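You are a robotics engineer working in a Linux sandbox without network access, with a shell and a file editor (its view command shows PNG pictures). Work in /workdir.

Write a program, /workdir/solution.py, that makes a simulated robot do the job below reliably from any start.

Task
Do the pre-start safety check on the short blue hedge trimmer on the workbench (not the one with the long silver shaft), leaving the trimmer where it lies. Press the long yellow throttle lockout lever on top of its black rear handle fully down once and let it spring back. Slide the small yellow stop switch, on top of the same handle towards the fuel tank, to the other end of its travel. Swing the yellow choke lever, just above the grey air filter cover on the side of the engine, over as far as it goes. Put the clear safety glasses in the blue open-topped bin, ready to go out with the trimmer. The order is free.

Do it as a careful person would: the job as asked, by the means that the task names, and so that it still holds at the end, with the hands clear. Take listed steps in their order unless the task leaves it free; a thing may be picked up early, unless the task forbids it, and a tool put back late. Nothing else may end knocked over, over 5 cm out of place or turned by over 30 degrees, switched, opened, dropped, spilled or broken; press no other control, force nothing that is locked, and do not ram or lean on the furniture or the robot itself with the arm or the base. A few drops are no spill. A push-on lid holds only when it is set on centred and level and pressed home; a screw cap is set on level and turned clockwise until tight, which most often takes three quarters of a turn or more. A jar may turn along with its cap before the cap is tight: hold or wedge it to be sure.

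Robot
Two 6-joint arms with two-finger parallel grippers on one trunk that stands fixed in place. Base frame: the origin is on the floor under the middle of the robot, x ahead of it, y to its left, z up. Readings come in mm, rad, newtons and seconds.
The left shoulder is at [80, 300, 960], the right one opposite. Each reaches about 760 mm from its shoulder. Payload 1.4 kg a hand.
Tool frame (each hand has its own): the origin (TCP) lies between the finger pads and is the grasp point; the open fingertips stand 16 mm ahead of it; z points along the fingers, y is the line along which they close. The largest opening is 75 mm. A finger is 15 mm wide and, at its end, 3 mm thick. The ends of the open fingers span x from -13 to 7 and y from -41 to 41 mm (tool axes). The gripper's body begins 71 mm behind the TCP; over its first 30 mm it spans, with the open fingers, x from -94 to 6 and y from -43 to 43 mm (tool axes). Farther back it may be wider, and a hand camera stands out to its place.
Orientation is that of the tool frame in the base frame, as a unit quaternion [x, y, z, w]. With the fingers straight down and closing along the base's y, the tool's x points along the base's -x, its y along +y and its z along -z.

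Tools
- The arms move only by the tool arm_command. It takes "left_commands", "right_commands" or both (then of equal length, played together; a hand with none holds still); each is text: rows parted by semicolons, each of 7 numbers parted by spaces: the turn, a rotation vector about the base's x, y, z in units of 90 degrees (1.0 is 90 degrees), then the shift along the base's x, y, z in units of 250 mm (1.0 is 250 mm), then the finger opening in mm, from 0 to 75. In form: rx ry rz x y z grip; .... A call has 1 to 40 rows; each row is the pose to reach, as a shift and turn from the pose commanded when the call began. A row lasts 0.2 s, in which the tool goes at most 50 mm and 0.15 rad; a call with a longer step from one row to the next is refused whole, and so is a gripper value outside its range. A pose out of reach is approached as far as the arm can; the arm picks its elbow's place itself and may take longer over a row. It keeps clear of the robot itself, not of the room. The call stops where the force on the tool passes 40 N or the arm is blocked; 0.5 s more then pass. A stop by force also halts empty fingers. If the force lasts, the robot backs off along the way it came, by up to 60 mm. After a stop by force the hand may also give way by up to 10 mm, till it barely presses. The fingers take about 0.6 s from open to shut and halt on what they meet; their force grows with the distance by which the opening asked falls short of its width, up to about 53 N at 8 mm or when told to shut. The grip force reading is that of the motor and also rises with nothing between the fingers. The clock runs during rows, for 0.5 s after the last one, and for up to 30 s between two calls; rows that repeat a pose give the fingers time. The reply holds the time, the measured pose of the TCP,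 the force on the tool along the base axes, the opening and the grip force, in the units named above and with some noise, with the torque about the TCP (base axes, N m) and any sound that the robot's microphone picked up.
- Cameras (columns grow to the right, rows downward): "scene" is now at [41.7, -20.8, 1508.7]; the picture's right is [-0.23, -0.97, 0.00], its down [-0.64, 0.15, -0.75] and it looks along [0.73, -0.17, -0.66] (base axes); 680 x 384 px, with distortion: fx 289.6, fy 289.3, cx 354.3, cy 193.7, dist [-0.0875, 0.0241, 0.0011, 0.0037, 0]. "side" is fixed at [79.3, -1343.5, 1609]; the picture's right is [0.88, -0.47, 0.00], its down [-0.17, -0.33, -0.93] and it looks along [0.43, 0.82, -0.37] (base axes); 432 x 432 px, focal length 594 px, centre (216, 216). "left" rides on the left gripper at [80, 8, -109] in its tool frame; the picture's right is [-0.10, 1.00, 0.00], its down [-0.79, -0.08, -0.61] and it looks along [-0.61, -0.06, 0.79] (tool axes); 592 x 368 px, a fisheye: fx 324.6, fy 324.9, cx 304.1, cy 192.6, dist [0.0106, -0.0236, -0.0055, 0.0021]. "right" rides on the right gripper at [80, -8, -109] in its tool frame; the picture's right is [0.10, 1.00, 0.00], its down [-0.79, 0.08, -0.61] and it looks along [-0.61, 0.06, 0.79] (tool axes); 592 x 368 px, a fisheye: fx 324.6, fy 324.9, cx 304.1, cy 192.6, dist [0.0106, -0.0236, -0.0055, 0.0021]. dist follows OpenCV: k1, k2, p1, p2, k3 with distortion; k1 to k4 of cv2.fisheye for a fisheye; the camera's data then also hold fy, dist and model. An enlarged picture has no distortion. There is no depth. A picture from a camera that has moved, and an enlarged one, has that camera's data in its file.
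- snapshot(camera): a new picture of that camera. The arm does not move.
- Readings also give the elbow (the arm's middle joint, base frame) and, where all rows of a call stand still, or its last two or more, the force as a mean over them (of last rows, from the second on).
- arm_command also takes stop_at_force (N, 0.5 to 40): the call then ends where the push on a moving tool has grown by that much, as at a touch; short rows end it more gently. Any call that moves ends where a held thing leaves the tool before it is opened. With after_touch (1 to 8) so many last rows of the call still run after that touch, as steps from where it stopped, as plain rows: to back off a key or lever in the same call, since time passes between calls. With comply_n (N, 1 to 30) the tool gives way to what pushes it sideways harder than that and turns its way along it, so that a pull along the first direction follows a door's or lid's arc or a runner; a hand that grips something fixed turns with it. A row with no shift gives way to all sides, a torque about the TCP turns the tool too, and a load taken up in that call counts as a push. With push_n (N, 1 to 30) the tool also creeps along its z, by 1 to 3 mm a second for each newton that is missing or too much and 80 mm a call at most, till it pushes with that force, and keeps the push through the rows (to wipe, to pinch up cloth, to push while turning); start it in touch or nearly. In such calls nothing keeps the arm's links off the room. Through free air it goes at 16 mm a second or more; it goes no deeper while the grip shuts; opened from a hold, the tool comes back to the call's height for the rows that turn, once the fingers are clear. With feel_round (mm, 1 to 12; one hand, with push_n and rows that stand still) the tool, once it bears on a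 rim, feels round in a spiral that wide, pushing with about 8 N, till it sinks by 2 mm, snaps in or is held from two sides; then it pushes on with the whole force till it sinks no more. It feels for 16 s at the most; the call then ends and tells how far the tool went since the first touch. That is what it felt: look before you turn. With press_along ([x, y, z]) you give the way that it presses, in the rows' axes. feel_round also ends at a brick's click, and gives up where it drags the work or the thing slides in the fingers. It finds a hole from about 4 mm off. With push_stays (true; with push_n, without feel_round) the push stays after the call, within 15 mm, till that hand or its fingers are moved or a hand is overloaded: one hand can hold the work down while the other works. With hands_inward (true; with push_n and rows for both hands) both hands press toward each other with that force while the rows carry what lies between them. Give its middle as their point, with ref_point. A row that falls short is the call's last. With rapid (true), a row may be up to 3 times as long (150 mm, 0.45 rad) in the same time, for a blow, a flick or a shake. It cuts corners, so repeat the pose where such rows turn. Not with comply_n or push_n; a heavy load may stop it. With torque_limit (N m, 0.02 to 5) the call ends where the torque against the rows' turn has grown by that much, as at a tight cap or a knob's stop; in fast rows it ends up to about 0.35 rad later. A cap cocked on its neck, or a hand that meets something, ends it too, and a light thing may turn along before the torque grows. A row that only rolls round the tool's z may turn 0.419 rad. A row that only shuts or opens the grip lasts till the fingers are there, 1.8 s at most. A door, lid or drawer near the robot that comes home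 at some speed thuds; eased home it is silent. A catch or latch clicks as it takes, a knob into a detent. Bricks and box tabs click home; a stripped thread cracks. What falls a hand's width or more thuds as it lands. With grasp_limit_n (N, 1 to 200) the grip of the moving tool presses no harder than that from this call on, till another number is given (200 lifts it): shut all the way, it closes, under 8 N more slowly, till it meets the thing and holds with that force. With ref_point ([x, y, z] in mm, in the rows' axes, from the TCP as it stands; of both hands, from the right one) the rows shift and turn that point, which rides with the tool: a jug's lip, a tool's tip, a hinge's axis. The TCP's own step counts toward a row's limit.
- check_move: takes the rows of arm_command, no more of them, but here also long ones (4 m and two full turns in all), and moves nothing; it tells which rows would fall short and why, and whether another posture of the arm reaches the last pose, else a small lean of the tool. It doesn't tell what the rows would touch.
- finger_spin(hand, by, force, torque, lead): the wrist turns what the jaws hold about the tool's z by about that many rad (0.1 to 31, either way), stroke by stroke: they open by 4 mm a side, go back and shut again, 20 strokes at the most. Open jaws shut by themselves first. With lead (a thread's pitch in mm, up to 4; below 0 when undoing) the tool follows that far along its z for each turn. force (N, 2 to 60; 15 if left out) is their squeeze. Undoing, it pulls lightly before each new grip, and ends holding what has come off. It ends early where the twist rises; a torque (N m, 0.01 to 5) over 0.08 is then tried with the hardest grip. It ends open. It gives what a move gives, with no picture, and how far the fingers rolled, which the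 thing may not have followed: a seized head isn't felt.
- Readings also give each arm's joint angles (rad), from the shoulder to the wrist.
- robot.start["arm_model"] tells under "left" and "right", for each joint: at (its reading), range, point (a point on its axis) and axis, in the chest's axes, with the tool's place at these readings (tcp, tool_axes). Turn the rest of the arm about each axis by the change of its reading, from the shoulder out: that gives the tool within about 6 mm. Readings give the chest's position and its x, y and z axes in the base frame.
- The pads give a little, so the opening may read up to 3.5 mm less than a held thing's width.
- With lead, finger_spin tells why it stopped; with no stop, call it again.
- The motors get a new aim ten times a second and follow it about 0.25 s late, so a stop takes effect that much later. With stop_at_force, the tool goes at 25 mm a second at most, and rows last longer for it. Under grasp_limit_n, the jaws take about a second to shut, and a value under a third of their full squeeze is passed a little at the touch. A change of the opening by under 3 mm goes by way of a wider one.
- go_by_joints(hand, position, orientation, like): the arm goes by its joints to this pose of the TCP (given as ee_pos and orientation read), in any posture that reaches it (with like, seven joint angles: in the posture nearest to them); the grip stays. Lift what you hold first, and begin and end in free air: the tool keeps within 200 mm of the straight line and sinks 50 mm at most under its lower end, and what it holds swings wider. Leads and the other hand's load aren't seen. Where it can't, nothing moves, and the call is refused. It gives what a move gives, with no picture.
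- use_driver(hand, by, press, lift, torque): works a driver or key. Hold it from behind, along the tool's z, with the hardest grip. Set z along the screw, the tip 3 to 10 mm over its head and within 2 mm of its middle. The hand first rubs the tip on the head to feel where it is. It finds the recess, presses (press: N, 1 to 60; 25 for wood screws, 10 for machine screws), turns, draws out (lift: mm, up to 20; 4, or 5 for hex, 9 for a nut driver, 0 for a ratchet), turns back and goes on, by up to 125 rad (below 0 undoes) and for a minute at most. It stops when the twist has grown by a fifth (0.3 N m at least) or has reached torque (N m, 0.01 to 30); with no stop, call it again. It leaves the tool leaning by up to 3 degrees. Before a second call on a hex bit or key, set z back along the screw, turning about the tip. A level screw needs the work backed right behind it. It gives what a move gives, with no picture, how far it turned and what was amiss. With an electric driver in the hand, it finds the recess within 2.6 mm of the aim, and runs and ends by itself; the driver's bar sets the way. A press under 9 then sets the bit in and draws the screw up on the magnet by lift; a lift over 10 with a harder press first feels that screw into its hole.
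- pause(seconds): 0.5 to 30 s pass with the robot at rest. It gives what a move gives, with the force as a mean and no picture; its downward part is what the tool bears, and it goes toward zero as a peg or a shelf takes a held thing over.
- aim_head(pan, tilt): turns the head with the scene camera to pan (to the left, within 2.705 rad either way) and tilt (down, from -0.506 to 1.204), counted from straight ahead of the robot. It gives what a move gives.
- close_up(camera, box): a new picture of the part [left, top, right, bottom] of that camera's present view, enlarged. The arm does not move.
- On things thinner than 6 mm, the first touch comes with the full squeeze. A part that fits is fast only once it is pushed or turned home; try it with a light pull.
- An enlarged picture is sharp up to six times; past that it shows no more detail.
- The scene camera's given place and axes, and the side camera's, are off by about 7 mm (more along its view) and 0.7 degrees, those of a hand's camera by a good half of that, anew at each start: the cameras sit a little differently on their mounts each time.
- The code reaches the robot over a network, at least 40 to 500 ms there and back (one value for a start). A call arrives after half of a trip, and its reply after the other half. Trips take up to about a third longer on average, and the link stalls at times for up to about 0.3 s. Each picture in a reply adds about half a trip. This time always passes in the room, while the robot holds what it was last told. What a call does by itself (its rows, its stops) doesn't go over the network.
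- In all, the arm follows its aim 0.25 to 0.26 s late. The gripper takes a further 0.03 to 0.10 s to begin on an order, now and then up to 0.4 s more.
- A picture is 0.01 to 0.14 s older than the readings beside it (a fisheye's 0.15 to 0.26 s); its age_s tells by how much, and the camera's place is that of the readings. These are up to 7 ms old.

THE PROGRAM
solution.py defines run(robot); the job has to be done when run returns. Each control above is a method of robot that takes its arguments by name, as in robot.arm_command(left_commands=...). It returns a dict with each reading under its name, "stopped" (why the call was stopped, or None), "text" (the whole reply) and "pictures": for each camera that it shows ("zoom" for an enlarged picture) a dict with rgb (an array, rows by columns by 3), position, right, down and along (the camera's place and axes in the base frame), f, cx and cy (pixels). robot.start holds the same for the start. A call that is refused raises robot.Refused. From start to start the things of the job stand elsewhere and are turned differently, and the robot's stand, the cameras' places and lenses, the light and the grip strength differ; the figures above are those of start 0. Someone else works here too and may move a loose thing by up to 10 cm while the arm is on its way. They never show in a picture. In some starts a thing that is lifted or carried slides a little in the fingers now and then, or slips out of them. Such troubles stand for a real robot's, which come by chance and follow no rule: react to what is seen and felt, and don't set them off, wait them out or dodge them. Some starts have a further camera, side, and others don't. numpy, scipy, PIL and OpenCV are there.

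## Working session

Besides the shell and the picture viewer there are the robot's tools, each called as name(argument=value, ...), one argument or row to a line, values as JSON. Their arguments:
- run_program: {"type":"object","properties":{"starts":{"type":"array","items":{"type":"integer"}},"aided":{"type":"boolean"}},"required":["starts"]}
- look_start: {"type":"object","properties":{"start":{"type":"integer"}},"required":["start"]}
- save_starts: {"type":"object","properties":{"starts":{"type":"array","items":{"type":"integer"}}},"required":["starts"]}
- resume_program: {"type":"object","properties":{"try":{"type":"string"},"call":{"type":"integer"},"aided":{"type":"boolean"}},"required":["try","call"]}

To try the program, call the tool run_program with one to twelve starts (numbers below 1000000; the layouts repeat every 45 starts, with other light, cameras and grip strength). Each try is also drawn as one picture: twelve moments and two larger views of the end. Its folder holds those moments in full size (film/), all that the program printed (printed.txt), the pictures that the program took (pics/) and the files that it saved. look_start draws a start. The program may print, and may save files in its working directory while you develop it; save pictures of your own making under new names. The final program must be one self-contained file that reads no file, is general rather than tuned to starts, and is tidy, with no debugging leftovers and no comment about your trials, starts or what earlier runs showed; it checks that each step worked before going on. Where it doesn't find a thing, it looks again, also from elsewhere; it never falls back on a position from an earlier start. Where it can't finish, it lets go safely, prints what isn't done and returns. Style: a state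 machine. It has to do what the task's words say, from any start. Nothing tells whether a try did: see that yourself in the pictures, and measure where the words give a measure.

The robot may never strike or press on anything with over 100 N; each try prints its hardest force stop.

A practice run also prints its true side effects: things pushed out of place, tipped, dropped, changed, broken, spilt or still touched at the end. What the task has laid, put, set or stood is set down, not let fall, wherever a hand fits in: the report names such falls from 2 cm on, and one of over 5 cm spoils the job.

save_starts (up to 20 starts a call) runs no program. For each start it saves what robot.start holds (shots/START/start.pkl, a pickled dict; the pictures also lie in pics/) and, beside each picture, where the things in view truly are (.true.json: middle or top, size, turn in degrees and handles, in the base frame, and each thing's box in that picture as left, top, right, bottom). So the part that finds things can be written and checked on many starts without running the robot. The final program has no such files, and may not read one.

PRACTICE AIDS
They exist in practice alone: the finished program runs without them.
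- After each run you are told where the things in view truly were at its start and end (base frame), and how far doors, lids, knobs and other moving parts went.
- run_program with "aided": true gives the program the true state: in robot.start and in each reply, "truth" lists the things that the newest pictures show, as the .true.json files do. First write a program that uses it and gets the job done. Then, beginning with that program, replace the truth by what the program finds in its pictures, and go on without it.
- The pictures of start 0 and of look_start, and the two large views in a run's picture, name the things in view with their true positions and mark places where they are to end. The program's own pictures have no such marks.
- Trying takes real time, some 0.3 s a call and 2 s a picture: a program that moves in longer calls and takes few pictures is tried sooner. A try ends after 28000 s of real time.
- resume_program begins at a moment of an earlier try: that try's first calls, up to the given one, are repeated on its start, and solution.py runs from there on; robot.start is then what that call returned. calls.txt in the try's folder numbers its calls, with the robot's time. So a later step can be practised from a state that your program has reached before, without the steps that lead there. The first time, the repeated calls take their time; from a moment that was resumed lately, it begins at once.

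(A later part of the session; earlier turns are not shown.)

```bash
cd /workdir/dev; cat src/50_job.py
```

```text
# ---------------------------------------------------------------- the job

class Job:
    """A state machine: each state is a method that returns the next one, or None at the end."""

    TASKS = {"glasses": "putting the safety glasses in the bin", "lever": "pressing the throttle lockout lever",
             "switch": "sliding the stop switch", "choke": "swinging the choke lever"}
    TRIES = 8        # for each task
    PATIENCE = 16    # troubles in all

    def __init__(self, robot):
        self.robot = robot
        self.arms = [Arm(robot, side) for side in ("left", "right")]
        self.head = Head(robot)
        self.things = self.trimmer, self.bin, self.glasses = Trimmer(), Bin(), Glasses()
        self.done = dict.fromkeys(self.TASKS, False)
        self.tries, self.troubles = collections.Counter(), 0
        self.sighted = {}       # where each thing was found
        self.arm = None         # the arm at work
        self.edge = None        # a frame on the bench's front edge
        self.plan = None        # how it is to take the glasses to the bin
        self.grips_tried = []   # the hand's poses for picking them up so far
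        self.taken_at = None    # where it picked them up, while it holds them

    # ---- states

    def stow(self):
        """Brings the hands up from in front of the bench."""
        self.trimmer.pose = self.trimmer.guess(self.head.view)
        for arm in self.arms:
            x, y, z = arm.pose.p
            arm.move(Pose(arm.pose.R, [x - 15, y, max(z, BENCH_Z + 90)]))
            arm.play(arm.path((arm.posture_at(arm.pose)[0], *FOLDED)))
        return self.survey

    def survey(self):
        """Rests the arms, finds the trimmer and reads how its switch and choke stand."""
        for arm in self.arms:
            self.clear_view(arm)
        self.arm = None
        self.head.face(self.work_area().mean(0))
        if not self.find(self.trimmer, self.head, self.wide_views()):
            raise Trouble("the trimmer could not be found")
        self.done.update({name: self.trimmer.states[name] > 0.91 for name in ("switch", "choke")})
        return self.next_task

    def next_task(self):
        states = {"glasses": self.find_glasses, "lever": self.press_lever,
                  "switch": self.slide_switch, "choke": self.swing_choke}
        for task, state in states.items():
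            if not self.done[task] and self.tries[task] < self.TRIES:
                self.tries[task] += 1
                note("TASK", task, self.tries[task])  #DEV
                return state
        return self.finish

    def find_glasses(self):
        glasses = self.glasses
        glasses.forget()
        if not self.find(self.bin, self.head, self.wide_views()):
            raise Trouble("the bin could not be found")
        if not self.find(glasses, self.head, self.close_views()):
            arm = self.take_up(self.arms_near(self.bin)[0])
            self.find(glasses, arm, self.hand_views(arm))
        if glasses.pose and not self.bin.holds(glasses.pose(GLASSES_MIDDLE)):
            return self.plan_glasses
        return self.inspect_bin

    def plan_glasses(self):
        room, glasses = self.room(self.glasses), self.glasses.pose
        self.edge = bench_edge(self.head.face(glasses.p), self.trimmer.pose)
        spots = free_spots(self.edge, room, glasses)
        self.plan = Transfer(self.arms_near(self.bin), room, glasses, self.bin.pose, spots, self.grips_tried)
        self.take_up(self.plan.arm)
        return self.pick_glasses

    def pick_glasses(self):
        arm, glasses, plan = self.arm, self.glasses, self.plan
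        planned, frame = glasses.pose @ plan.grip, turn("x", plan.rest)
        self.travel(arm, arm.posture_at(held_off(planned, STAND_OFF)), plan.gap)
        self.grips_tried.append(planned)
        self.look(glasses, plan.grip.p, 24)
        self.bring(glasses, held_off(plan.grip, 32, frame[2]), vec(6, 3.5, 4), frame=frame)
        self.bring(glasses, plan.grip, vec(6, 5, 4), step=10, frame=frame)
        arm.set_fingers(0, 15)
        note("gap", arm.gap)  #DEV
        if arm.gap < EMPTY_GAP:
            raise Trouble("the fingers missed the glasses")
        arm.trail, self.taken_at = [], arm.pose
        arm.move(arm.raised(arm.pose, 55), step=15)
        self.check_load(arm.look())
        if not plan.stage:
            return self.carry_glasses
        self.set_down(plan.stage.shifted(self.taken_at.p - planned.p))
        return self.survey

    def carry_glasses(self):
        """Takes the glasses to where the hand has a good view of the bin, keeping them over the bench if it can."""
        arm, plan = self.arm, self.plan
        hover = arm.posture_at(plan.over_bin(HOVERS[0]))

        def cost(pose):
            return norm(arm.posture_at(pose) - hover) + 0.7 * max(0, 60 - self.edge.local(pose(plan.load.p))[0])

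        self.check_load(self.view_bin(cost))
        self.aim_release(0.7)
        return self.place_glasses

    def place_glasses(self):
        """Comes down in steps, checking the glasses and the bin at each one."""
        arm, plan = self.arm, self.plan
        self.travel(arm, arm.posture_at(plan.over_bin(HOVERS[0])))
        for above, height in zip(HOVERS[:1] + HOVERS, HOVERS):
            arm.move(plan.over_bin(above), plan.over_bin(height), step=15)
            arm.mark()
            view = arm.look()
            self.check_load(view)
            if self.bin_was_moved():
                arm.retrace()
                plan.renew(self.room(self.glasses), self.bin.pose)
                return self.carry_glasses
            if self.bin.track(view, 20):
                self.aim_release(0.3)
        self.let_go(plan.over_bin(HOVERS[-1]), plan.over_bin(-5))
        return self.inspect_bin

    def inspect_bin(self):
        self.take_up(self.arms_near(self.bin)[0])
        view = self.view_bin(lambda pose: -self.bin.floor_seen(pose(HAND_CAMERA)), 75)
        self.done["glasses"] = self.bin.shows_glasses(view)
        note(GLASSES_TRUE())  #DEV
        if not self.done["glasses"]:
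            raise Trouble("the glasses are not seen in the bin")
        return self.next_task

    def press_lever(self):
        arm, trimmer = self.approach("lever", LEVER_GAP), self.trimmer
        for force in (12, 25):
            arm.set_fingers(0, force)
            self.done["lever"] = abs(arm.gap - HANDLE_GAP) < 4 and not trimmer.lever_is_up(arm.look())
            note("gap", arm.gap, self.done["lever"], TRUE())  #DEV
            if self.done["lever"]:
                break
        arm.set_fingers(LEVER_GAP)
        arm.retrace()
        if not self.done["lever"]:
            raise Trouble("the lockout lever did not go all the way down")
        if not trimmer.lever_is_up(self.look(trimmer, PARTS["lever"][0].mean(0), 8)):
            raise Trouble("the lockout lever was not seen to spring back")
        return self.next_task

    def slide_switch(self):
        arm, trimmer = self.approach("switch", SWITCH_GAP), self.trimmer
        arm.set_fingers(0, 10)
        note("gap", arm.gap)  #DEV
        arm.set_fingers(SWITCH_GAP - 6)
        arm.retrace()
        view = self.look(trimmer, PARTS["switch"][0].mean(0), 8, unsure=["switch"])
        trimmer.states["switch"] = trimmer.state_of(view, "switch")
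        self.done["switch"] = trimmer.states["switch"] > 0.8
        if not self.done["switch"]:
            raise Trouble("the stop switch did not go all the way")
        return self.next_task

    def swing_choke(self):
        """Leans the finger on the lever's end and draws it outwards at an even height; the survey checks it."""
        arm, frame = self.approach("choke", CHOKE_GAP), self.trimmer.pose
        del arm.trail[1:]    # straight out afterwards, so as not to brush the lever back
        hooked = arm.pose.turned(rotation(np.radians(8) * frame.R[:, 0]), arm.pose(RIGHT_TIP))
        arm.move(hooked.shifted((30 - 12 * self.trimmer.states["choke"]) * frame.R[:, 1]), step=6)
        for x in range(-68, -97, -3):
            tip = frame.local(arm.pose(RIGHT_TIP))
            note("  push", tip.round(), arm.force.round())  #DEV
            push = np.clip([x - tip[0], 2, CHOKE_HEIGHT - tip[2]], [-5, 0, -3], [0, 2, 1])
            arm.move(arm.pose.shifted(frame.R @ push))
        arm.move(arm.pose.shifted(-15 * frame.R[:, 0]), step=8)
        arm.retrace()
        return self.survey

    def recover(self):
        """Lets go safely and backs away."""
        if self.arm:
            if self.arm.gap < EMPTY_GAP:
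                self.taken_at = None
            if not self.taken_at and self.arm.grip == 0:
                self.arm.set_fingers(min(75, self.arm.gap + 18))
            self.arm.retrace()
            if self.taken_at:
                self.set_down(self.taken_at)
        return self.survey if self.troubles < self.PATIENCE else self.finish

    def finish(self):
        if self.arm:
            self.travel(self.arm, self.arm.rests[0])
        return None

    def state_after(self, trouble):
        print(f"Trouble: {trouble}.")
        note("TROUBLE", trouble)  #DEV
        self.troubles += 1
        return self.recover if self.troubles < self.PATIENCE + 3 else None

    def report(self):
        undone = [words for task, words in self.TASKS.items() if not self.done[task]]
        print(f"Not done: {'; '.join(undone)}." if undone else "The whole job is done.")

    # ---- looking round

    def find(self, thing, camera, views):
        if any(thing.search(view, camera) for view in views):
            self.sighted[thing] = thing.pose
            return True
        return False

    def work_area(self):
        """Points round the trimmer and what lies near it, which the head should be able to see."""
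        return self.trimmer.pose(grid_of([-200, 0], np.linspace(-650, 200, 8), [40]))

    def wide_views(self):
        yield self.head.view
        for heading in (0, -45, 45, -80, 80):
            yield self.head.face(turn("z", heading) @ [650, 0, BENCH_Z])

    def bench_places(self):
        """Places all over the bench, starting from between the trimmer and the bin."""
        middle = (self.trimmer.pose.p + self.bin.pose.p) / 2 - 120 * self.trimmer.pose.R[:, 0]
        return [middle + self.trimmer.pose.R @ offset for offset in sorted(grid_of([0, 250], span(700, 350), [0]), key=norm)]

    def close_views(self):
        return (self.head.zoom(place, 620) for place in self.bench_places())

    def hand_views(self, arm):
        """Views of the nearer places from the hand, for what glare or clutter hides from the head."""
        for place in self.bench_places()[:4]:
            for pose in self.viewpoints(place, (45, 35, 55, 25), (380, 330, 440))[:1]:
                self.travel(arm, arm.posture_at(pose), 75)
                yield arm.look()

    def viewpoints(self, point, rises, distances, turns=(0,), rolls=(0,)):
        """Poses in free air and easy reach from which the hand's camera shows the point beyond the fingertips."""
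        arm, (rise, distance, aside, roll) = self.arm, grid_of(rises, distances, turns, rolls).T
        sight = tool_axes(bearing(point - arm.base) + aside, rise, roll)
        axes = sight @ turn("y", 20)
        poses = Pose(axes, point - distance[:, None] * sight[:, :, 2] - axes @ HAND_CAMERA)
        return poses[(arm.ease(poses) > 8) & (arm.posture_at(poses)[:, 2] > 42) & (self.leeways(arm, poses).min(0) > 45)]

    # ---- moving about

    def room(self, *without):
        return [BENCH] + [(thing.pose, thing.boxes) for thing in self.things
                          if thing.pose and thing not in without]

    def leeways(self, arm, poses):
        """How near the arm and its load come to each thing (rows) at each of the poses (columns)."""
        laden = arm is self.arm and self.taken_at
        centres, radii = arm.spheres(poses, 0 if laden else max(arm.gap, 40))
        if laden:
            centres, radii = np.hstack([centres, poses(self.plan.load(GLASSES))]), np.r_[radii, np.full(len(GLASSES), 2)]
        room = self.room(self.bin, self.glasses if laden else None)
        room += [(self.bin.pose, BIN_BLOCK)] if self.bin.pose else []
        return np.array([clearance([item], centres, radii) for item in room])

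    def travel(self, arm, posture, grip=None):
        """To the posture, by that one of several ways which best keeps clear of things."""
        ends = np.array([arm.posture_at(arm.pose), posture], float)
        if not np.isfinite(ends).all():
            raise Trouble(f"the place is out of the {arm.side} arm's reach")
        ways = [[*(ends - np.outer(lifts, np.eye(6)[1])), posture] for lifts in grid_of(*[[0, 8, 16, 28]] * 2)]
        if not self.taken_at:
            ways += [[(ends[1, 0], *FOLDED), posture], [*[(swing, *FOLDED) for swing in ends[:, 0]], posture]]

        def cost(path):
            return (np.maximum(60 - self.leeways(arm, path), 0) ** 2).sum() + 60 * len(path.p)

        best = min((arm.path(*way) for way in ways), key=cost)
        note("  travel", arm.side, len(best.p), self.leeways(arm, best).min(1).round())  #DEV
        arm.play(best, grip)

    def clear_view(self, arm):
        """Rests the arm where it hides least of the work from the head."""
        sights = np.linspace(self.head.view.eye, self.work_area(), 25)

        def hiding(posture):
            pose, joints = arm.forward(vec(*posture))
            links = np.vstack([np.linspace(arm.base, joints[0], 4), arm.spheres(pose, 0)[0][::3]])
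            return self.leeways(arm, pose).min() < 50, (norm(sights[:, :, None] - links).min((0, 2)) < 90).sum()

        self.rest(arm, min(arm.rests, key=hiding))

    def rest(self, arm, posture):
        if np.abs(arm.posture_at(arm.pose) - posture).max() > 5:
            self.travel(arm, posture)

    def arms_near(self, thing):
        return sorted(self.arms, key=lambda arm: norm(thing.pose.p - arm.base))

    def take_up(self, arm):
        """Makes this the arm at work and folds the other one aside."""
        if arm is not self.arm:
            other, = set(self.arms) - {arm}
            self.rest(other, other.rests[0])
            self.arm = arm
            ARM[0] = arm  #DEV
        if arm.camera_shift is None:
            self.calibrate(arm)
        return arm

    def calibrate(self, arm):
        """Holds the open hand up against the ceiling to find where its camera sits."""
        for swing in (0, 25, -25):
            self.travel(arm, (self.trimmer.pose.yaw + swing, *RAISED), 75)
            picture = self.robot.close_up(camera=arm.side, box=[174, 20, 434, 280])["pictures"]["zoom"]
            shift = camera_shift(View(picture), arm.pose, arm.gap)
            note("shift", arm.side, shift if shift is None else shift.round(1))  #DEV
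            if shift is not None and norm(shift) < 20:
                arm.camera_shift = shift
                return
        raise Trouble(f"the {arm.side} camera does not show the fingertips")

    # ---- working by the hand's camera

    def look(self, thing, target, reach=0, **options):
        view = self.arm.look()
        if not thing.track(view, target, reach, **options):
            raise Trouble(f"the {thing.name} could not be recognised from the hand")
        return view

    def bring(self, thing, goal, tolerance, step=15, frame=np.eye(3)):
        """Brings the hand to a pose in the thing's frame, correcting by sight; `frame` turns that to the tolerance's."""
        arm, strain = self.arm, np.zeros(3)

        def error(pose):
            return frame @ (goal(TIP) - thing.pose.local(pose(TIP)))

        arm.mark()
        for attempt in range(15):
            before = norm(error(arm.pose))
            pose = arm.pointing_at(thing.pose(goal(TIP)))
            if attempt == 0 or (np.abs(error(pose)) > 0.8 * tolerance).any():
                pose = thing.pose @ goal
            arm.move(pose, step=step)
            strain = strain + error(arm.pose) if norm(error(arm.pose)) > 0.7 * before else np.zeros(3)
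            if attempt > 2: note("   err", error(arm.pose).round(1))  #DEV
            if norm(strain) > 14:
                break
            if attempt % 3 == 2 or (np.abs(error(arm.pose)) < 0.8 * tolerance).all():
                self.look(thing, goal(TIP))
                if (np.abs(error(arm.pose)) < tolerance).all():
                    return
        raise Trouble(f"the hand could not be lined up with the {thing.name}")

    def approach(self, control, grip):
        """Takes the arm that reaches the control best along its route; returns that arm."""
        trimmer, (route_of, skews) = self.trimmer, ROUTES[control]

        def comfort(option):
            arm, skew = option
            ease = min(arm.ease(self.sighted[trimmer] @ pose) for pose, _ in route_of(skew))
            return min(ease, 12) - abs(skew) / 3 + (arm is self.arm)

        arm, skew = max(itertools.product(self.arms, skews), key=comfort)
        note(control, arm.side, skew, round(comfort((arm, skew))))  #DEV
        route = route_of(skew)
        target = route[-1][0](TIP)
        if norm(self.take_up(arm).pose.p - trimmer.pose(target)) > 160:
            trimmer.pose, middle = self.sighted[trimmer], target * [1, 0.75, 0.85]
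            for pose in self.viewpoints(trimmer.pose(middle), (20, 10, 30), (330, 380, 290, 450))[:1]:
                self.travel(arm, arm.posture_at(pose), grip)
                self.look(trimmer, middle, 45)
        self.travel(arm, arm.posture_at(trimmer.pose @ route[0][0]), grip)
        self.look(trimmer, target, 15)
        for pose, tolerance in route[1:]:
            self.bring(trimmer, pose, tolerance, step=max(6, min(15, norm(trimmer.pose(pose.p) - arm.pose.p) / 3)))
        return arm

    # ---- handling the glasses

    def view_bin(self, cost, grip=None):
        """A picture in which the hand has recognised the bin, from a viewpoint of low cost."""
        arm, middle = self.arm, self.bin.pose([0, 0, 45])
        poses = self.viewpoints(middle, range(20, 90, 8), (280, 320, 360, 410), span(45, 15), span(90, 30))
        for pose in sorted(poses, key=cost)[:60:20]:
            self.travel(arm, arm.posture_at(pose), grip)
            view = arm.look()
            if self.bin.track(view, 110):
                return view
        raise Trouble("the bin could not be recognised from the hand")

    def bin_was_moved(self):
        """Has the head look past the arm at the bin, and notes its place if that has changed."""
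        before = self.sighted[self.bin]
        view = self.head.zoom(before(BIN_MIDDLE), 680)
        self.arm.mask(view)
        pose, overlap, share = self.bin.fit(view, before, 100, span(24, 12))
        pose = grounded(view, pose, np.zeros((1, 3)))
        moved = overlap > 0.7 and share > 0.55 and norm(pose(BIN_INSIDE) - before(BIN_INSIDE)).max() > 18
        log(self.bin, view, pose, f"watch {overlap:.2f}/{share:.2f} d={norm(pose(BIN_INSIDE) - before(BIN_INSIDE)).max():.0f} {moved}", True)  #DEV
        if moved:
            self.bin.pose = self.sighted[self.bin] = pose
        return moved

    def aim_release(self, freedom):
        """Adapts the plan to the bin as just seen. That looks tilted by as much as the hand is; the way to it is not."""
        seen, upright = self.bin.pose @ self.plan.release, turn("z", self.sighted[self.bin].yaw) @ self.bin.pose.R.T
        self.bin.pose = self.bin.pose.shifted(seen.turned(upright, self.arm.pose.p).p - seen.p)
        room = [(self.bin.pose, np.vstack([BIN_BOXES, GROUND])), (self.trimmer.pose, TRIMMER_BOXES)]
        self.plan.adapt(room, self.bin.pose, freedom)

    def check_load(self, view):
        """Makes sure that the glasses are still held, and sees how they sit in the fingers."""
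        arm, glasses = self.arm, self.glasses
        note("  load", arm.gap, GLASSES_TRUE())  #DEV
        if arm.gap < EMPTY_GAP:
            raise Trouble("the glasses slipped out of the fingers")
        glasses.pose = arm.pose @ self.plan.load
        if behind_boxes(self.bin.pose.local(view.eye), self.bin.pose.local(glasses.pose(GLASSES)), BIN_BOXES).mean() < 0.1:
            glasses.track_held(view, arm.pose)
            self.plan.load = arm.pose.inverse() @ glasses.pose

    def let_go(self, above, pose):
        """Sets the glasses down at the pose, and feels just over them that they do not hang on a finger."""
        arm = self.arm
        arm.move(above, step=15)
        for back, up in ((0, 48), (48, 0), (55, 25), (0, 0)):
            arm.steer(pose, step=8)
            note("release", (pose.p - arm.pose.p).round(1), arm.gap, arm.force); arm.look(); note(GLASSES_TRUE())  #DEV
            arm.set_fingers(self.plan.gap)
            if back or up:
                arm.steer(arm.raised(arm.pose.backed(back), up), step=10)
                arm.set_fingers(0, 15)
                note("gap", arm.gap)  #DEV
                if arm.gap < EMPTY_GAP:
                    break
        self.taken_at = None
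        self.glasses.forget()
        arm.retrace()

    def set_down(self, pose):
        """Sets the glasses down on the bench, with the hand at this pose."""
        arm = self.arm
        self.travel(arm, arm.posture_at(arm.raised(pose, 80)))
        arm.mark()
        self.let_go(arm.raised(pose, 45), arm.raised(pose, -4))


def run(robot):
    job = Job(robot)
    state = job.stow
    while state:
        try:
            state = state()
        except (Trouble, robot.Refused) as trouble:
            state = job.state_after(trouble)
    job.report()
```

```bash
cd /workdir/dev; cat src/10_geom.py src/15_fit.py
```

```text
import collections
import functools
import itertools

import cv2
import numpy as np
from scipy.interpolate import CubicSpline
from scipy.spatial.transform import Rotation

UP = np.array([0.0, 0.0, 1.0])
BENCH_Z = 920.0


class Trouble(Exception):
    """A step could not be carried out."""


# ---------------------------------------------------------------- geometry

def vec(*values):
    return np.array(values, float)


def norm(v):
    return np.linalg.norm(v, axis=-1)


def unit(v):
    return v / np.maximum(norm(v), 1e-9)[..., None]


def rotation(rotvec):
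    return cv2.Rodrigues(np.asarray(rotvec, float))[0]


def rotvec_of(matrix):
    return Rotation.from_matrix(matrix).as_rotvec()


def turn(axis, degrees):
    """The matrix of a turn about an axis; a stack of them for an array of angles."""
    cross = np.cross(np.eye(3), np.eye(3)["xyz".index(axis)])
    angle = np.radians(degrees)[..., None, None]
    return np.eye(3) + np.sin(angle) * cross + (1 - np.cos(angle)) * (cross @ cross)


def apply(matrices, vectors):
    return np.einsum("...ij,...j->...i", matrices, vectors)


def orthonormal(matrix):
    u, _, vt = np.linalg.svd(np.asarray(matrix, float))
    return u @ vt


def bearing(v):
    return np.degrees(np.arctan2(v[..., 1], v[..., 0]))


def elevation(v):
    return np.degrees(np.arctan2(v[..., 2], norm(v[..., :2])))


def tool_axes(heading, dip, roll=0.0):
    """Fingers pointing along `heading`, `dip` below level; at roll 0 the camera hangs below."""
    return turn("z", heading) @ turn("y", 90 + dip) @ turn("z", roll)


class Pose:
    """A rigid placement, or a stack of them; calling it takes points from its frame to the outer one."""

    def __init__(self, axes, origin):
        self.R = np.asarray(axes, float)
        self.p = np.asarray(origin, float)

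    def __call__(self, points):
        points = np.asarray(points, float)
        return points @ self.R.swapaxes(-1, -2) + (self.p if points.ndim == 1 else self.p[..., None, :])

    def __matmul__(self, other):
        return Pose(self.R @ other.R, apply(self.R, other.p) + self.p)

    def __getitem__(self, index):
        return Pose(self.R[index], self.p[index])

    def local(self, points):
        return self.inverse()(points)

    def inverse(self):
        back = self.R.swapaxes(-1, -2)
        return Pose(back, -apply(back, self.p))

    def shifted(self, shift):
        return Pose(self.R, self.p + shift)

    def backed(self, distance):
        return self.shifted(-distance * self.R[..., 2])

    def turned(self, matrix, about):
        return Pose(matrix @ self.R, about + matrix @ (self.p - about))

    @property
    def yaw(self):
        return bearing(self.R[:, 0])


def box_corners(centre, half, tilt=0.0):
    signs = np.array(list(itertools.product((-1, 1), repeat=3)))
    return signs * half @ turn("x", tilt).T + centre


def box_distance(points, boxes):
    """Signed distance from each point to the nearest of the boxes [x0, x1, y0, y1, z0, z1]."""
    nearest, coordinates = np.inf, np.moveaxis(points, -1, 0)
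    for box in boxes:
        out = [np.maximum(low - c, c - high) for c, (low, high) in zip(coordinates, box.reshape(3, 2))]
        apart = np.sqrt(sum(np.maximum(o, 0) ** 2 for o in out))
        nearest = np.minimum(nearest, apart + np.minimum(np.maximum.reduce(out), 0))
    return nearest


def behind_boxes(eye, points, boxes):
    """Which of the points the boxes hide from the eye."""
    ray = (points - eye)[..., None, :] + 1e-9
    a, b = ((boxes[:, end::2] - eye[..., None, :]) / ray for end in (0, 1))
    enter, leave = np.minimum(a, b).max(-1), np.maximum(a, b).min(-1)
    return ((enter < leave) & (enter > 0) & (enter < 1)).any(-1)


# ---------------------------------------------------------------- pictures

class View:
    """A picture together with the camera that took it."""

    def __init__(self, picture):
        self.rgb = np.asarray(picture["rgb"], np.float32)
        self.size = np.array(self.rgb.shape[1::-1])
        self.eye = np.array(picture["position"], float)
        self.axes = orthonormal([picture["right"], picture["down"], picture["along"]])
        self.focal = vec(picture["f"], picture.get("fy", picture["f"]))
        self.centre = vec(picture["cx"], picture["cy"])
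        self.fisheye = picture.get("model") == "fisheye"
        self.dist = np.array(picture.get("dist", np.zeros(5)), float)
        self.blind = np.zeros(self.rgb.shape[:2], np.uint8)

    def yellow_edges(self):
        return edge_rating((self.rgb[..., :2].min(-1) - self.rgb[..., 2]) / 12, yellowness(self.rgb))

    def blue_edges(self):
        return edge_rating((self.rgb[..., 2] - self.rgb[..., 0]) / 12, blueness(self.rgb))

    def bin_edges(self):
        return edge_rating((self.rgb[..., 2] - self.rgb[..., 0]) / 12, 2 * coolness(self.rgb))

    def white_edges(self):
        level = 5 * np.log(self.rgb.min(-1) + 10)
        return edge_rating(level, level / 2)

    def project(self, points):
        x, y, z = np.moveaxis((np.asarray(points, float) - self.eye) @ self.axes.T, -1, 0)
        if self.fisheye:
            r = np.hypot(x, y) + 1e-9
            angle = np.arctan2(r, z)
            scale = angle * np.polyval([*self.dist[3::-1], 1], np.minimum(angle, 1.3) ** 2) / r
            u, v = x * scale, y * scale
        else:
            k1, k2, p1, p2, k3 = self.dist
            x, y = (np.clip(c / np.maximum(z, 1e-3), -3, 3) for c in (x, y))
            r2 = x * x + y * y
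            radial = np.polyval([k3, k2, k1, 1], np.minimum(r2, 3))
            u = x * radial + 2 * p1 * x * y + p2 * (r2 + 2 * x * x)
            v = y * radial + p1 * (r2 + 2 * y * y) + 2 * p2 * x * y
        return np.stack([u, v], -1) * self.focal + self.centre

    def rays(self, pixels):
        flat = ((np.asarray(pixels, float) - self.centre) / self.focal).reshape(-1, 1, 2)
        undistort = cv2.fisheye.undistortPoints if self.fisheye else cv2.undistortPoints
        flat = undistort(flat, np.eye(3), self.dist).reshape(-1, 2)
        return unit(np.c_[flat, np.ones(len(flat))] @ self.axes)

    def on_level(self, pixels, z):
        """Where the rays through the pixels meet the level plane at height z."""
        rays = self.rays(pixels)
        return self.eye + rays * ((z - self.eye[2]) / np.minimum(rays[:, 2], -1e-3))[:, None]

    def facing(self, point):
        """The camera's axes, turned to look at the point."""
        along = unit(point - self.eye)
        right = unit(np.cross(self.axes[1], along))
        return np.array([right, np.cross(along, right), along])

    def pixels_per_mm(self, points):
        offset = np.asarray(points, float) - self.eye
        return self.focal[0] / (norm(offset) if self.fisheye else np.abs(offset @ self.axes[2]))

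    def box_round(self, point, width):
        """A part of the picture, about `width` mm wide, round the point."""
        half = self.size * min(0.49, width * self.pixels_per_mm(point) / self.size[0] / 2)
        middle = np.clip(self.project(point), half, self.size - half)
        return np.r_[middle - half, middle + half].astype(int).tolist()

    def silhouette(self, corners, radius):
        """A mask of the convex body that has these corners and is rounded by the radius."""
        mask, hull = np.zeros_like(self.blind), cv2.convexHull((16 * self.project(corners)).astype(np.int32))
        cv2.fillConvexPoly(mask, hull, 1, shift=4)
        return cv2.polylines(mask, [hull], True, 1, max(1, int(2 * radius * self.pixels_per_mm(corners[0]))), shift=4)

    def shows(self, pixels, margin=2):
        inside = ((pixels >= margin) & (pixels <= self.size - 1 - margin)).all(-1)
        return inside & (sample(self.blind, pixels, cv2.INTER_NEAREST) == 0)


def sample(image, pixels, how=cv2.INTER_LINEAR):
    """The image's values at an array of pixel positions; zero outside it."""
    shape, count = pixels.shape[:-1], pixels[..., 0].size
    grid = np.zeros(((count // 1000 + 1) * 1000, 2), np.float32)
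    grid[:count] = pixels.reshape(-1, 2)
    values = cv2.remap(image, grid.reshape(-1, 1000, 2), None, how)
    return values.reshape(-1, *image.shape[2:])[:count].reshape(shape + image.shape[2:])


def ramp(values, low, high):
    return np.clip((values - low) / (high - low), 0, 1).astype(np.float32)


def blur(image, sigma):
    return cv2.GaussianBlur(image, (0, 0), sigma)


def yellowness(rgb):
    r, g, b = np.moveaxis(rgb, -1, 0)
    return ramp((np.minimum(r, g) - b) / (g + 12), 0.42, 0.6) * ramp(g / (r + 5), 0.5, 0.6)


def blueness(rgb):
    r, _, b = np.moveaxis(rgb, -1, 0)
    return ramp((b - r) / (b + 15), 0.12, 0.3)


def coolness(rgb):
    """One for blue and zero for wood; a blue wall that mirrors the wood lies between."""
    r, _, b = np.moveaxis(rgb, -1, 0)
    return (blueness(rgb) + ramp((b - r) / (b + 15), -0.45, -0.1)) / 2


def darkness(rgb):
    value = rgb.max(-1)
    return ramp(value / np.percentile(value, 80), 0.4, 0.22)


def peak_of(scores):
    """The (column, row) of the highest score, to a fraction of a cell, or None at the border."""
    row, col = np.unravel_index(scores.argmax(), scores.shape)
    if not (0 < row < scores.shape[0] - 1 and 0 < col < scores.shape[1] - 1):
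        return None
    lines = scores[row, col - 1:col + 2], scores[row - 1:row + 2, col]
    return vec(col, row) + [0.5 * (a - c) / min(a - 2 * b + c, -1e-9) for a, b, c in lines]


# ---------------------------------------------------------------- fitting models to pictures
#
# A "mark" is (image, points): the image is high where those points of a thing should show.
# A "cue" is a row [x, y, z, nu, nv, place, weight]: this point of the thing was seen at that
# place along the picture's direction (nu, nv).

def grid_of(*axes):
    return np.stack(np.meshgrid(*axes, indexing="ij"), -1).reshape(-1, len(axes))


def span(reach, step):
    return np.arange(-(reach // step), reach // step + 0.5) * step


def best_match(view, marks, pose, shifts, yaws=(0,)):
    """Tries the pose with every shift and yaw; returns the best one and its score (up to 1)."""
    best, top = pose, -np.inf
    for yaw in yaws:
        turned = Pose(turn("z", yaw) @ pose.R, pose.p)
        scores = 0
        for image, points in marks:
            pixels = view.project(turned(points) + shifts[:, None])
            scores += np.where(view.shows(pixels), sample(image, pixels), 0.2).mean(1) / len(marks)
        if scores.max() > top:
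            best, top = turned.shifted(shifts[scores.argmax()]), scores.max()
    return best, top


def search_bench(view, marks, pose, shifts, yaws, step):
    """As best_match, then closing in on the best placement from a grid `step` mm wide."""
    pose, score = best_match(view, marks, pose, shifts, yaws)
    for size in (step / 2, step / 5):
        shifts = grid_of(span(3 * size, size), span(3 * size, size), [0])
        pose, score = best_match(view, marks, pose, shifts, span(3, 1) * size / step * 5)
    return pose, score


def outline(view, pose, corners, spacing=2.5):
    """Points on the silhouette of a convex part, with their outward directions in the picture."""
    pixels = view.project(pose(corners))
    hull = cv2.convexHull(pixels.astype(np.float32), returnPoints=False).ravel()
    starts, ends = corners[hull], corners[np.roll(hull, -1)]
    lengths = norm(pixels[np.roll(hull, -1)] - pixels[hull]) / view.pixels_per_mm(pose(starts))
    along = np.arange(spacing / 2, lengths.sum(), spacing)
    side = np.searchsorted(np.cumsum(lengths), along)
    share = 1 - (np.cumsum(lengths)[side] - along) / lengths[side]
    points = starts[side] + (ends - starts)[side] * share[:, None]
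    return points, across(view, pose, points, unit(ends - starts)[side])


def across(view, pose, points, tangents):
    step = unit(view.project(pose(points + tangents)) - view.project(pose(points)))
    return step[:, ::-1] * [1, -1]


def line_cues(view, pose, points, normals, respond, reach, swell=0.0, weight=0.5):
    """Looks along each normal for the peak of `respond`, which rates profiles of the picture."""
    if not len(points):
        return np.zeros((0, 7))
    scale = view.pixels_per_mm(pose(points))
    centres = view.project(pose(points)) + normals * (swell * scale)[:, None]
    pitch = max(0.5, np.median(scale) / 4)
    steps = span(reach * np.median(scale) + 7 * pitch, pitch)
    pixels = centres[:, None] + steps[:, None] * normals[:, None]
    rating = respond(pixels) * view.shows(pixels)
    rating = (rating * np.exp(-0.4 * (steps / steps[-1]) ** 2))[:, 5:-5]
    peak = rating[:, 1:-1].argmax(1)
    before, at, after = (rating[np.arange(len(peak)), peak + i] for i in range(3))
    found = (at > 1) & (at >= np.maximum(before, after))
    offset = steps[6 + peak] + pitch * 0.5 * (before - after) / np.minimum(before - 2 * at + after, -1e-6)
    place = (view.project(pose(points)) * normals).sum(1) + offset
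    return np.c_[points, normals, place, np.full(len(place), weight)][found]


def edge_rating(strength, presence):
    """Rates the steps on a profile where a colour ends."""
    def respond(pixels):
        level, there = sample(strength, pixels), sample(presence, pixels)
        drop = np.roll(level, 2, 1) - np.roll(level, -2, 1)
        return drop * (np.roll(there, 5, 1) - np.roll(there, -5, 1) > 0.4)
    return respond


def disc_cues(view, pose, discs, reach):
    """Finds bright or dark discs [x, y, z, radius, sign] that face along the thing's -x."""
    shade, cues = np.log(view.rgb[..., 1] + 10), []
    for *centre, radius, sign in discs:
        if not view.shows(view.project(pose(centre)), 8) or unit(centre - pose.local(view.eye))[0] < 0.55:
            continue
        inner, outer = span(1.7 * radius, 1 / 3), span(1.7 * radius + reach + 0.7, 1 / 3)
        patch = grid_of([0], outer, outer).reshape(len(outer), len(outer), 3)
        patch = sample(shade, np.clip(view.project(pose(centre + patch)), 0, view.size - 1))
        disc = sign * np.clip(2 * (radius - np.hypot(inner, inner[:, None])), -1, 1)
        scores = cv2.matchTemplate(patch, disc.astype(np.float32), cv2.TM_CCOEFF_NORMED)
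        peak = peak_of(scores)
        if peak is not None and scores.max() > 0.68:
            dz, dy = (peak - (len(scores) - 1) / 2) / 3
            u, v = view.project(pose(centre + vec(0, dy, dz)))
            cues += [[*centre, 1, 0, u, 2.5], [*centre, 0, 1, v, 2.5]]
    return np.reshape(cues, (-1, 7))


def share_seen(view, pose, points, agreeing, least=30):
    return len(agreeing) / max(least, view.shows(view.project(pose(points))).sum())


def misfit(view, pose, cues):
    """How far each cue lies from the model, in mm."""
    points = pose(cues[:, :3])
    return ((view.project(points) * cues[:, 3:5]).sum(1) - cues[:, 5]) / view.pixels_per_mm(points)


def refine(view, pose, find_cues, reaches, pivot, slack):
    """Fits the pose to the picture, letting it go by about `slack` (mm, degrees) about the pivot.

    Returns the pose and the cues that agree with it."""
    spread = np.repeat([slack[0], np.radians(slack[1])], 3)

    def moved(change):
        return pose.turned(rotation(change[3:] * spread[3:]), pivot).shifted(change[:3] * spread[:3])

    change = np.zeros(6)
    for reach in reaches:
        cues = find_cues(view, moved(change), reach)
        if len(cues) < 6:
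            return pose, cues[:0]
        for width in reach * vec(1, 0.5, 0.3, 0.25, 0.25):
            errors = misfit(view, moved(change), cues)
            slope = np.stack([misfit(view, moved(change + 0.01 * e), cues) - errors for e in np.eye(6)], 1) * 100
            weights = (cues[:, 6] / max(0.5, reach / 4)) ** 2 / (1 + (errors / width) ** 2) ** 2
            change -= np.linalg.solve(slope.T * weights @ slope + np.eye(6), slope.T * weights @ errors + change)
    return moved(change), cues[np.abs(misfit(view, moved(change), cues)) < reaches[-1] / 2]
```

```bash
cd /workdir/dev; cat src/20_trimmer.py src/25_things.py src/39_controls.py src/90_dev.py
```

```text
# ---------------------------------------------------------------- the trimmer
#
# Its frame: origin on the bench under the fuel cap, y towards the rear handle, x away from the
# air filter's side.

SCREWS = vec([-14.2, 211.3, 80.4, 3.8, 1], [-14.5, 191.4, 20.2, 3.8, 1], [-14.8, 91.0, 17.3, 2.6, 1],
             [-18.0, 31.8, 23.7, 4.6, 1], [-18.0, 3.3, 23.5, 4.6, 1], [-17.8, 48.0, 84.2, 2.6, 1],
             [-14.7, 103.4, 129.0, 2.4, 1], [-15.0, 86.0, 131.4, 3.6, 1], [-55.3, -163.8, 166.0, 3, -1],
             [-49.0, -172.6, 126.5, 3, -1], [-49.5, -173.1, 57.5, 3, -1], [-55.6, -53.6, 145.7, 3, -1])
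HANDLE_TOP = vec([62, 145], [85, 141.5], [100, 138], [118, 134], [150, 125.5], [170, 117])
SWITCH_TRAVEL = 11 * unit(vec(0, -0.99, 0.15))
CHOKE_PIVOT, CHOKE_TRAVEL = vec(-58, -117, 145.3), 45.0
ENGINE = vec(-55, 55, -186, -30, 30, 181)
TRIMMER_BOXES = vec(ENGINE, [-45, 45, -135, -35, 0, 200], [-62, 15, -62, 8, 190, 212],
                    [-100, -55, -166, -84, 0, 140], [-112, -100, -135, -113, 90, 118],
                    [-48, 48, -40, 48, 0, 130], [-24, 24, -24, 24, 0, 152], [-16, 16, 45, 70, 0, 145],
                    [-16, 16, 70, 170, 0, 120], [-16, 16, 170, 225, 0, 115],
                    [-112, 114, -255, -205, 0, 120], [-112, 114, -272, -226, 120, 211],
                    [-70, 70, -310, -170, 0, 160])


def prism(profile, half_width):
    return vec(*[[x, y, z] for y, z in profile for x in (-half_width, half_width)])


def column(plan, low, high):
    return vec(*[[x, y, z] for x, y in plan for z in (low, high)])


def handle_top(y):
    return np.interp(y, *HANDLE_TOP.T)


COVER = column([(side * x, y) for side in (-1, 1) for x, y in
                [(33.5, -30.2), (53.8, -50.4), (53.8, -173.8), (42.4, -184.5)]], 160.2, 178.8)
PARTS = {    # the corners of each part's core and the radius by which it is rounded
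    "cap": (column([turn("z", a)[:2, 0] * 22.6 for a in range(0, 360, 10)], 131.5, 150.5), 0.8),
    "knob": (box_corners([-105.2, -124.0, 103.7], [3.3, 1.2, 11], -30), 2.5),
    "trigger": (prism([(114.1, 93.4), (112.1, 84.5), (108.9, 76.5), (87.2, 96.7)], 4.3), 1.5),
    "lever": (prism([(117.3, 133), (140.3, 133.4), (151.6, 131.4), (160.2, 128.4), (163, 125.5),
                     (164.7, 116.2)], 3.5), 2.0),
    "switch": (box_corners([0, 79.9, 145], [4.4, 3.0, 2.2], -8.6), 1.3),
    "choke": (box_corners([-62.3, -130.7, 145.3], [10.7, 13.5, 3.6]), 1.3),
}


def part_corners(name, state):
    """The corners of a part in the trimmer's frame after this share of its travel."""
    corners = PARTS[name][0]
    if name == "choke":
        swung = (corners - CHOKE_PIVOT) @ turn("z", CHOKE_TRAVEL * state) + CHOKE_PIVOT
        return np.minimum(swung, [-56.5, np.inf, np.inf])    # the rest lies inside the engine
    return corners + SWITCH_TRAVEL * state


def part_cues(view, pose, name, state, reach):
    radius = PARTS[name][1]
    points, normals = outline(view, pose, part_corners(name, state))
    heights = points[:, 2]
    clear = {"trigger": heights < 92, "choke": heights > 145, "knob": heights > 0,
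             "cap": ~behind_boxes(pose.local(view.eye), points - [0, 3, 0], ENGINE[None])
             }.get(name, heights + radius > handle_top(points[:, 1]) + 2)
    return line_cues(view, pose, points[clear], normals[clear], view.yellow_edges, reach, radius)


def cover_cues(view, pose, reach):
    """The two ends and the near lower edge of the engine's blue cover."""
    points, normals = outline(view, pose, COVER, 3)
    ends = (points[:, 2] > 161) & (points[:, 2] < 177)
    lower = grid_of([-53.8], np.arange(-170, -52, 6), [160.2])
    points = np.vstack([points[ends], lower])
    normals = np.vstack([normals[ends], across(view, pose, lower, vec(0, 1, 0))])
    return line_cues(view, pose, points, normals, view.blue_edges, reach, 1.5)


def trimmer_cues(states):
    """The cues of the fixed parts and of the controls whose states are given."""
    def find(view, pose, reach):
        parts = {"cap": 0, "knob": 0, "trigger": 0, "lever": 0, **states}
        return np.vstack([disc_cues(view, pose, SCREWS, reach), cover_cues(view, pose, reach)]
                         + [part_cues(view, pose, name, state, reach) for name, state in parts.items()])
    return find


def trimmer_marks(view, softness):
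    yellow = vec([-22, 0, 141], [-18, 12, 141], [-18, -10, 141], [-108, -120, 111], [-108, -124, 104],
                 [-108, -128, 97], [-73, -123, 147], [-73, -136, 147], [-5, 140, 132], [-5, 153, 129],
                 [-5, 76, 146], [-5, 104, 88])
    black = vec([-14, 72, 120], [-14, 95, 116], [-14, 125, 120], [-14, 150, 104], [-14, 175, 97],
                [-14, 203, 62], [-14, 191, 38], [-14, 150, 20], [-14, 110, 20], [-14, 60, 24], [-14, 58, 90])
    blue = grid_of([-55], np.linspace(-140, -55, 6), [164, 175])
    return [(blur(yellowness(view.rgb), softness), yellow), (blur(darkness(view.rgb), softness), black),
            (blur(blueness(view.rgb), softness), blue)]


# ---------------------------------------------------------------- the glasses
#
# Their frame: origin on the bench under the middle of the folded glasses, x along them, y towards
# the temples.

def curve(count, *knots):
    """Points along a smooth curve through the knots, each followed by its tangent."""
    spline, along = CubicSpline(np.linspace(0, 1, len(knots)), knots), np.linspace(0.02, 0.98, count)
    return np.c_[spline(along), unit(spline(along, 1))]


def mirrored(*knots):
    return np.vstack([vec(*knots[:0:-1]) * [-1, 1, 1], knots])


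def lens_foot(x):
    return np.interp(np.abs(x), [0, 15, 35, 55, 68], [20, 2, 0, 6, 20])


BROW = curve(27, *mirrored([0, -18.9, 41.8], [26.6, -16.1, 41.9], [49, -5.4, 42], [68, 11.9, 42.1]))
NOSE = curve(7, *mirrored([0, -16.4, 26.1], [5.4, -16.2, 23.1], [10, -15.9, 13.3], [12.1, -15.5, 7]))
TEMPLES = np.vstack([curve(8, [-66, 28.7, 34.1], [-22, 30.6, 33.4]), curve(7, [62, 21.9, 33.9], [22, 23.2, 33.1])])
TEMPLE_ENDS = np.vstack([curve(12, [-19, 30.7, 33], [2, 30.8, 29.5], [24, 31.3, 20], [41, 32.2, 6.1]),
                         curve(12, [19, 23.2, 33], [-2, 24.5, 29.5], [-24, 25.7, 20.3], [-41, 25.8, 6.8])])
WHITE_PARTS = np.vstack([BROW, NOSE, TEMPLES])
GLASSES_LINES = np.vstack([WHITE_PARTS, TEMPLE_ENDS])[:, :3]
LENS_FOOT = np.c_[BROW[::2, :2], lens_foot(BROW[::2, 0])]
HINGES = vec([-72, -67.3, 7, 19.5, 23, 41], [67.3, 72, 7, 19.5, 23, 41])
BEHIND_LENS = np.vstack([TEMPLES[:, :3], TEMPLE_ENDS[:, :3], grid_of([-70, 70], [13, 19], [24, 32, 39]),
                         [[68, 22, 34], [-70, 28, 34]]])
GLASSES = np.vstack([BROW[::2, :3], LENS_FOOT, BEHIND_LENS[::2]])
GLASSES_MIDDLE = vec(0, 3, 25)
RESTS = (0, 90, -90, 180)    # turns about their length: upright, on the lens, on the temples, upside down


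def resting(rest, place):
    """The pose in which the glasses lie on the bench that way, with their middle over the place."""
    axes = turn("x", rest)
    return Pose(axes, [*(place - axes @ GLASSES_MIDDLE)[:2], BENCH_Z - (GLASSES @ axes[2]).min()])


def ridges(view, scale):
    """How much each pixel looks like a thin white line and like a thin black one."""
    disc = cv2.getStructuringElement(cv2.MORPH_ELLIPSE, (2 * int(5 * scale + 1) + 1,) * 2)
    white = cv2.morphologyEx(np.log(view.rgb.min(-1) + 10), cv2.MORPH_TOPHAT, disc)
    black = cv2.morphologyEx(np.log(view.rgb.max(-1) + 10), cv2.MORPH_BLACKHAT, disc)
    return 8 * blur(white, scale), 3 * blur(black, 1.3 * scale)


def glasses_marks(images, softness):
    white, black = (blur(cv2.dilate(ramp(image, 1, 3.5), np.ones((int(2 * softness) | 1,) * 2)), softness / 2)
                    for image in images)
    white, black = (image - blur(image, 5 * softness) for image in (white, black))
    return [(white, BROW[1::3, :3]), (white, TEMPLES[::2, :3]), (black, TEMPLE_ENDS[1::2, :3])]


def glasses_features(view, pose):
    """The white lines, black lines and hinge outlines that should show: points, and directions across them."""
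    features = [(parts[:, :3], across(view, pose, parts[:, :3], parts[:, 3:])) for parts in (WHITE_PARTS, TEMPLE_ENDS)]
    for hinge in HINGES:
        corners = grid_of(*hinge.reshape(3, 2))
        if view.pixels_per_mm(pose(corners[0])) > 1.8:
            features.append(outline(view, pose, corners, 3))
    eye = pose.local(view.eye)
    showing = [~behind_boxes(eye, points + 7 * unit(eye - points), HINGES) for points, _ in features]
    return [(points[shown], normals[shown]) for (points, normals), shown in zip(features, showing)]


def fit_glasses(view, images, pose, pivot, slack):
    """As refine, for the glasses; returns the pose and the share of their features that is seen."""
    ratings = [functools.partial(sample, image) for image in images] + [view.white_edges] * 2

    def cues(view, pose, reach):
        return np.vstack([line_cues(view, pose, *feature, rating, reach, weight=1)
                          for feature, rating in zip(glasses_features(view, pose), ratings)])

    pose, agreeing = refine(view, pose, cues, (7, 4, 2.5, 2), pivot, slack)
    return pose, share_seen(view, pose, np.vstack([points for points, _ in glasses_features(view, pose)]), agreeing, 45)


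# ---------------------------------------------------------------- the bin
#
# Its frame: origin on the bench under its middle, y away from its low end.

def bin_edges(x, front, back, top, low, corner):
    """Points along the bin's outer edges: place, tangent and the radius of the rounding there."""
    a, b, c = x - corner, front + corner, back - corner
    edges = [([-a, back, z], [a, back, z], 0) for z in (0, top)] + [([-a, front, z], [a, front, z], 0) for z in (0, low)]
    for side in (-1, 1):
        edges += [([side * x, b, z], [side * x, c, z], 0) for z in (0, top)]
        edges += [([side * a, y, 0], [side * a, y, top], corner) for y in (b, c)]
    return vec(*[[*point, *unit(np.subtract(end, start)), radius] for start, end, radius in edges
                 for point in np.linspace(start, end, 12)[1:-1]])


BIN_EDGES = bin_edges(73.6, -117, 117, 123.8, 64.5, 6)
BIN_FLOOR = 3.0
BIN_WALLS = vec([-74, -70, -117, 117, 0, 124], [70, 74, -117, 117, 0, 124], [-74, 74, 113, 117, 0, 124],
                [-74, 74, -117, -113, 0, 65], [-74, -63, -117, -113, 0, 124], [63, 74, -117, -113, 0, 124],
                [-74, 74, 106, 117, 98, 118])
BIN_BOXES = np.vstack([BIN_WALLS, [-74, 74, -117, 117, 0, BIN_FLOOR]])
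BIN_BLOCK = vec([-75, 75, -118, 118, 0, 125])
BIN_LABEL = vec([-53, 53, -119, -117, 29, 54])
BIN_MIDDLE = vec(0, 0, 62)
BIN_INSIDE = grid_of(span(50, 25), span(90, 30), [25])


def bin_overlap(view, middle, radius):
    """A function that rates poses of the bin by how well it would cover the blue seen round `middle`."""
    points = grid_of(span(radius, 10), span(radius, 10), [0]) @ view.facing(middle)
    points = middle + points[(norm(points) < radius) & view.shows(view.project(middle + points))]
    blue, cool = (sample(image(view.rgb), view.project(points)) for image in (blueness, coolness))

    def rate(pose):
        eye, ends = pose.local(view.eye), pose.local(view.eye + 4 * (points - view.eye))
        covered = behind_boxes(eye, ends, BIN_BOXES) & ~(behind_boxes(eye, ends, BIN_LABEL) & (eye[1] < BIN_LABEL[0, 2]))
        return blue[covered].sum() / (blue.sum() + (1 - cool[covered]).sum() + 1)
    return rate


def bin_outline(view, pose):
    """The points of the bin's edges that show against the room, and their outward directions there."""
    eye, (points, tangents, radii) = pose.local(view.eye), np.split(BIN_EDGES, [3, 6], 1)
    aside = unit(np.cross(tangents, points - eye))
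    left, right = (behind_boxes(eye, eye + 4 * (points + side * aside * (radii + 6) - eye), BIN_BOXES)
                   for side in (-1, 1))
    outward = aside * np.where(left, 1, -1)[:, None]
    return (points + outward * radii)[left != right], outward[left != right]


def bin_cues(view, pose, reach):
    points, outward = bin_outline(view, pose)
    normals = unit(view.project(pose(points + outward)) - view.project(pose(points)))
    return line_cues(view, pose, points, normals, view.bin_edges, reach, weight=1)


# ---------------------------------------------------------------- the ways to the controls
#
# A route lists poses of the hand in the trimmer's frame, each with the tolerance to which it is to
# be met; the first one is in free air. `skew` turns the hand away from square for an easier reach.

LEVER_GAP, SWITCH_GAP, CHOKE_GAP = 62, 42, 75
RIGHT_TIP, CHOKE_HEIGHT = TIP - [0, CHOKE_GAP / 2, 0], 144
HANDLE_GAP = 34    # with the fingers shut on the handle and the lever down


def lever_route(skew):
    """The open fingers go over and under the handle, behind the trigger, to squeeze the lever down."""
    up = vec(0, 0.326, 0.946)
    axes = rotation(np.radians(skew) * up) @ tool_axes(0, 0, 71)
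    end = Pose(axes, vec(3, 151, 133.3) - 21.5 * up).backed(16)
    return [(end.backed(70), None), (end.backed(30), vec(3, 2, 2)), (end, vec(2, 2, 2))]


def switch_route(skew):
    """One finger comes down behind the switch and one before the handle's end, to draw the two together."""
    axes = tool_axes(skew, 12, 15)
    over = at_tip(axes, vec(3, 72, 152))
    return [(over.shifted(turn("z", skew) @ [-63, 0, 8]), None), (over, vec(2, 2, 2)),
            (at_tip(axes, vec(3, 71.5, 139)), vec(2, 2, 1.5))]


def choke_route(skew):
    """The right finger alone slips in between the lever's end and the plug lead."""
    axes = tool_axes(skew + 3, 15)
    steps = [([-135, -144, 172], None), ([-97, -146, 154], vec(6, 3, 3)),
             ([-82, -147.3, 146.5], vec(3.5, 1, 1.5)), ([-65.5, -147.6, CHOKE_HEIGHT], vec(2, 2, 1.5))]
    return [(Pose(axes, tip - axes @ RIGHT_TIP), tolerance) for tip, tolerance in steps]


ROUTES = {"lever": (lever_route, (0, -8, 8, -16, 16)), "switch": (switch_route, (0, -8, 8, -16, 16)),
          "choke": (choke_route, (0, -6, 8, 16))}
import pickle  #DEV
LOG = []; LAST = {}; ARM = [None]  #DEV
def note(*a):  #DEV
    if __name__ == "sol": print(*a)  #DEV
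    else:  #DEV
        with open("notes.txt", "a") as f: print(*a, file=f)  #DEV
def TRUE():  #DEV
    return {t["name"].split()[-2]: t.get("now") for t in LAST.get("truth", []) if t["name"].split()[-2] in ("lockout", "stop", "choke", "throttle")}  #DEV
def describe(arm, room, G, B, hand, load, rel):  #DEV
    pts = rel(load(GLASSES)); lean = np.degrees(norm(rotvec_of((hand @ load).R)))  #DEV
    return f"x={hand.p[0]:.0f} dip={np.degrees(np.arccos(abs(load.R[2, 0]))):.0f} fwd={load(GLASSES_MIDDLE)[0]:.0f} lean={lean:.0f} q={G and arm.posture_at(G @ hand).round().astype(int).tolist()} -> fall={rel(load(GLASSES_MIDDLE))[2] - 28:.0f} low={pts[:, 2].min() - 3:.0f} tilt={np.degrees(np.arccos((rel @ load).R[2, 2])):.0f} roll={elevation(rel.R[:, 1]):.0f} clear={clearance(room, *arm.spheres(B @ rel, 26)):.0f} q={arm.posture_at(B @ rel).round().astype(int).tolist()}"  #DEV
def log(thing, view, pose, text, found, **more):  #DEV
    arm = ARM[0] if view.fisheye else None; extra = ""  #DEV
    if arm and thing.pose is not None:  #DEV
        d = thing.pose.inverse() @ pose; tip = pose.local(arm.pose(TIP))  #DEV
        extra = f"j={norm(d(tip) - tip):.0f}/{np.degrees(norm(rotvec_of(d.R))):.0f} tip={tip.round().astype(int)} gap={arm.gap:.0f}"  #DEV
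    else: extra = f"{pose.p.round().astype(int)} {pose.yaw:.0f}"  #DEV
    note(f" L{len(LOG)} {thing.name[0]} {text}{'' if found else ' LOST'} {extra}", *(TRUE().values() if thing.name == 'trimmer' else ()))  #DEV
    LOG.append(dict(name=thing.name, view={k: (cv2.imencode('.png', v.astype(np.uint8))[1] if k in ('rgb', 'blind') else v) for k, v in view.__dict__.items() if 'edges' not in k}, pose=(pose.R, pose.p), prior=thing.pose and (thing.pose.R, thing.pose.p), tool=arm and (arm.pose.R, arm.pose.p), gap=arm and arm.gap, states=dict(getattr(thing, 'states', {})), truth=LAST.get("truth"), found=found, **more))  #DEV
    if __name__ != "sol":  #DEV
        with open(f"log{(len(LOG) - 1) // 40}.pkl", "ab") as f: pickle.dump(LOG[-1], f)  #DEV
    LOG[-1] = None  #DEV
def GLASSES_TRUE(): return [(t["centre"], t.get("yaw"), t.get("tilt"), t.get("foot_top_z")) for t in LAST["truth"] if t["name"] in ("safety glasses", "parts bin")]  #DEV
```

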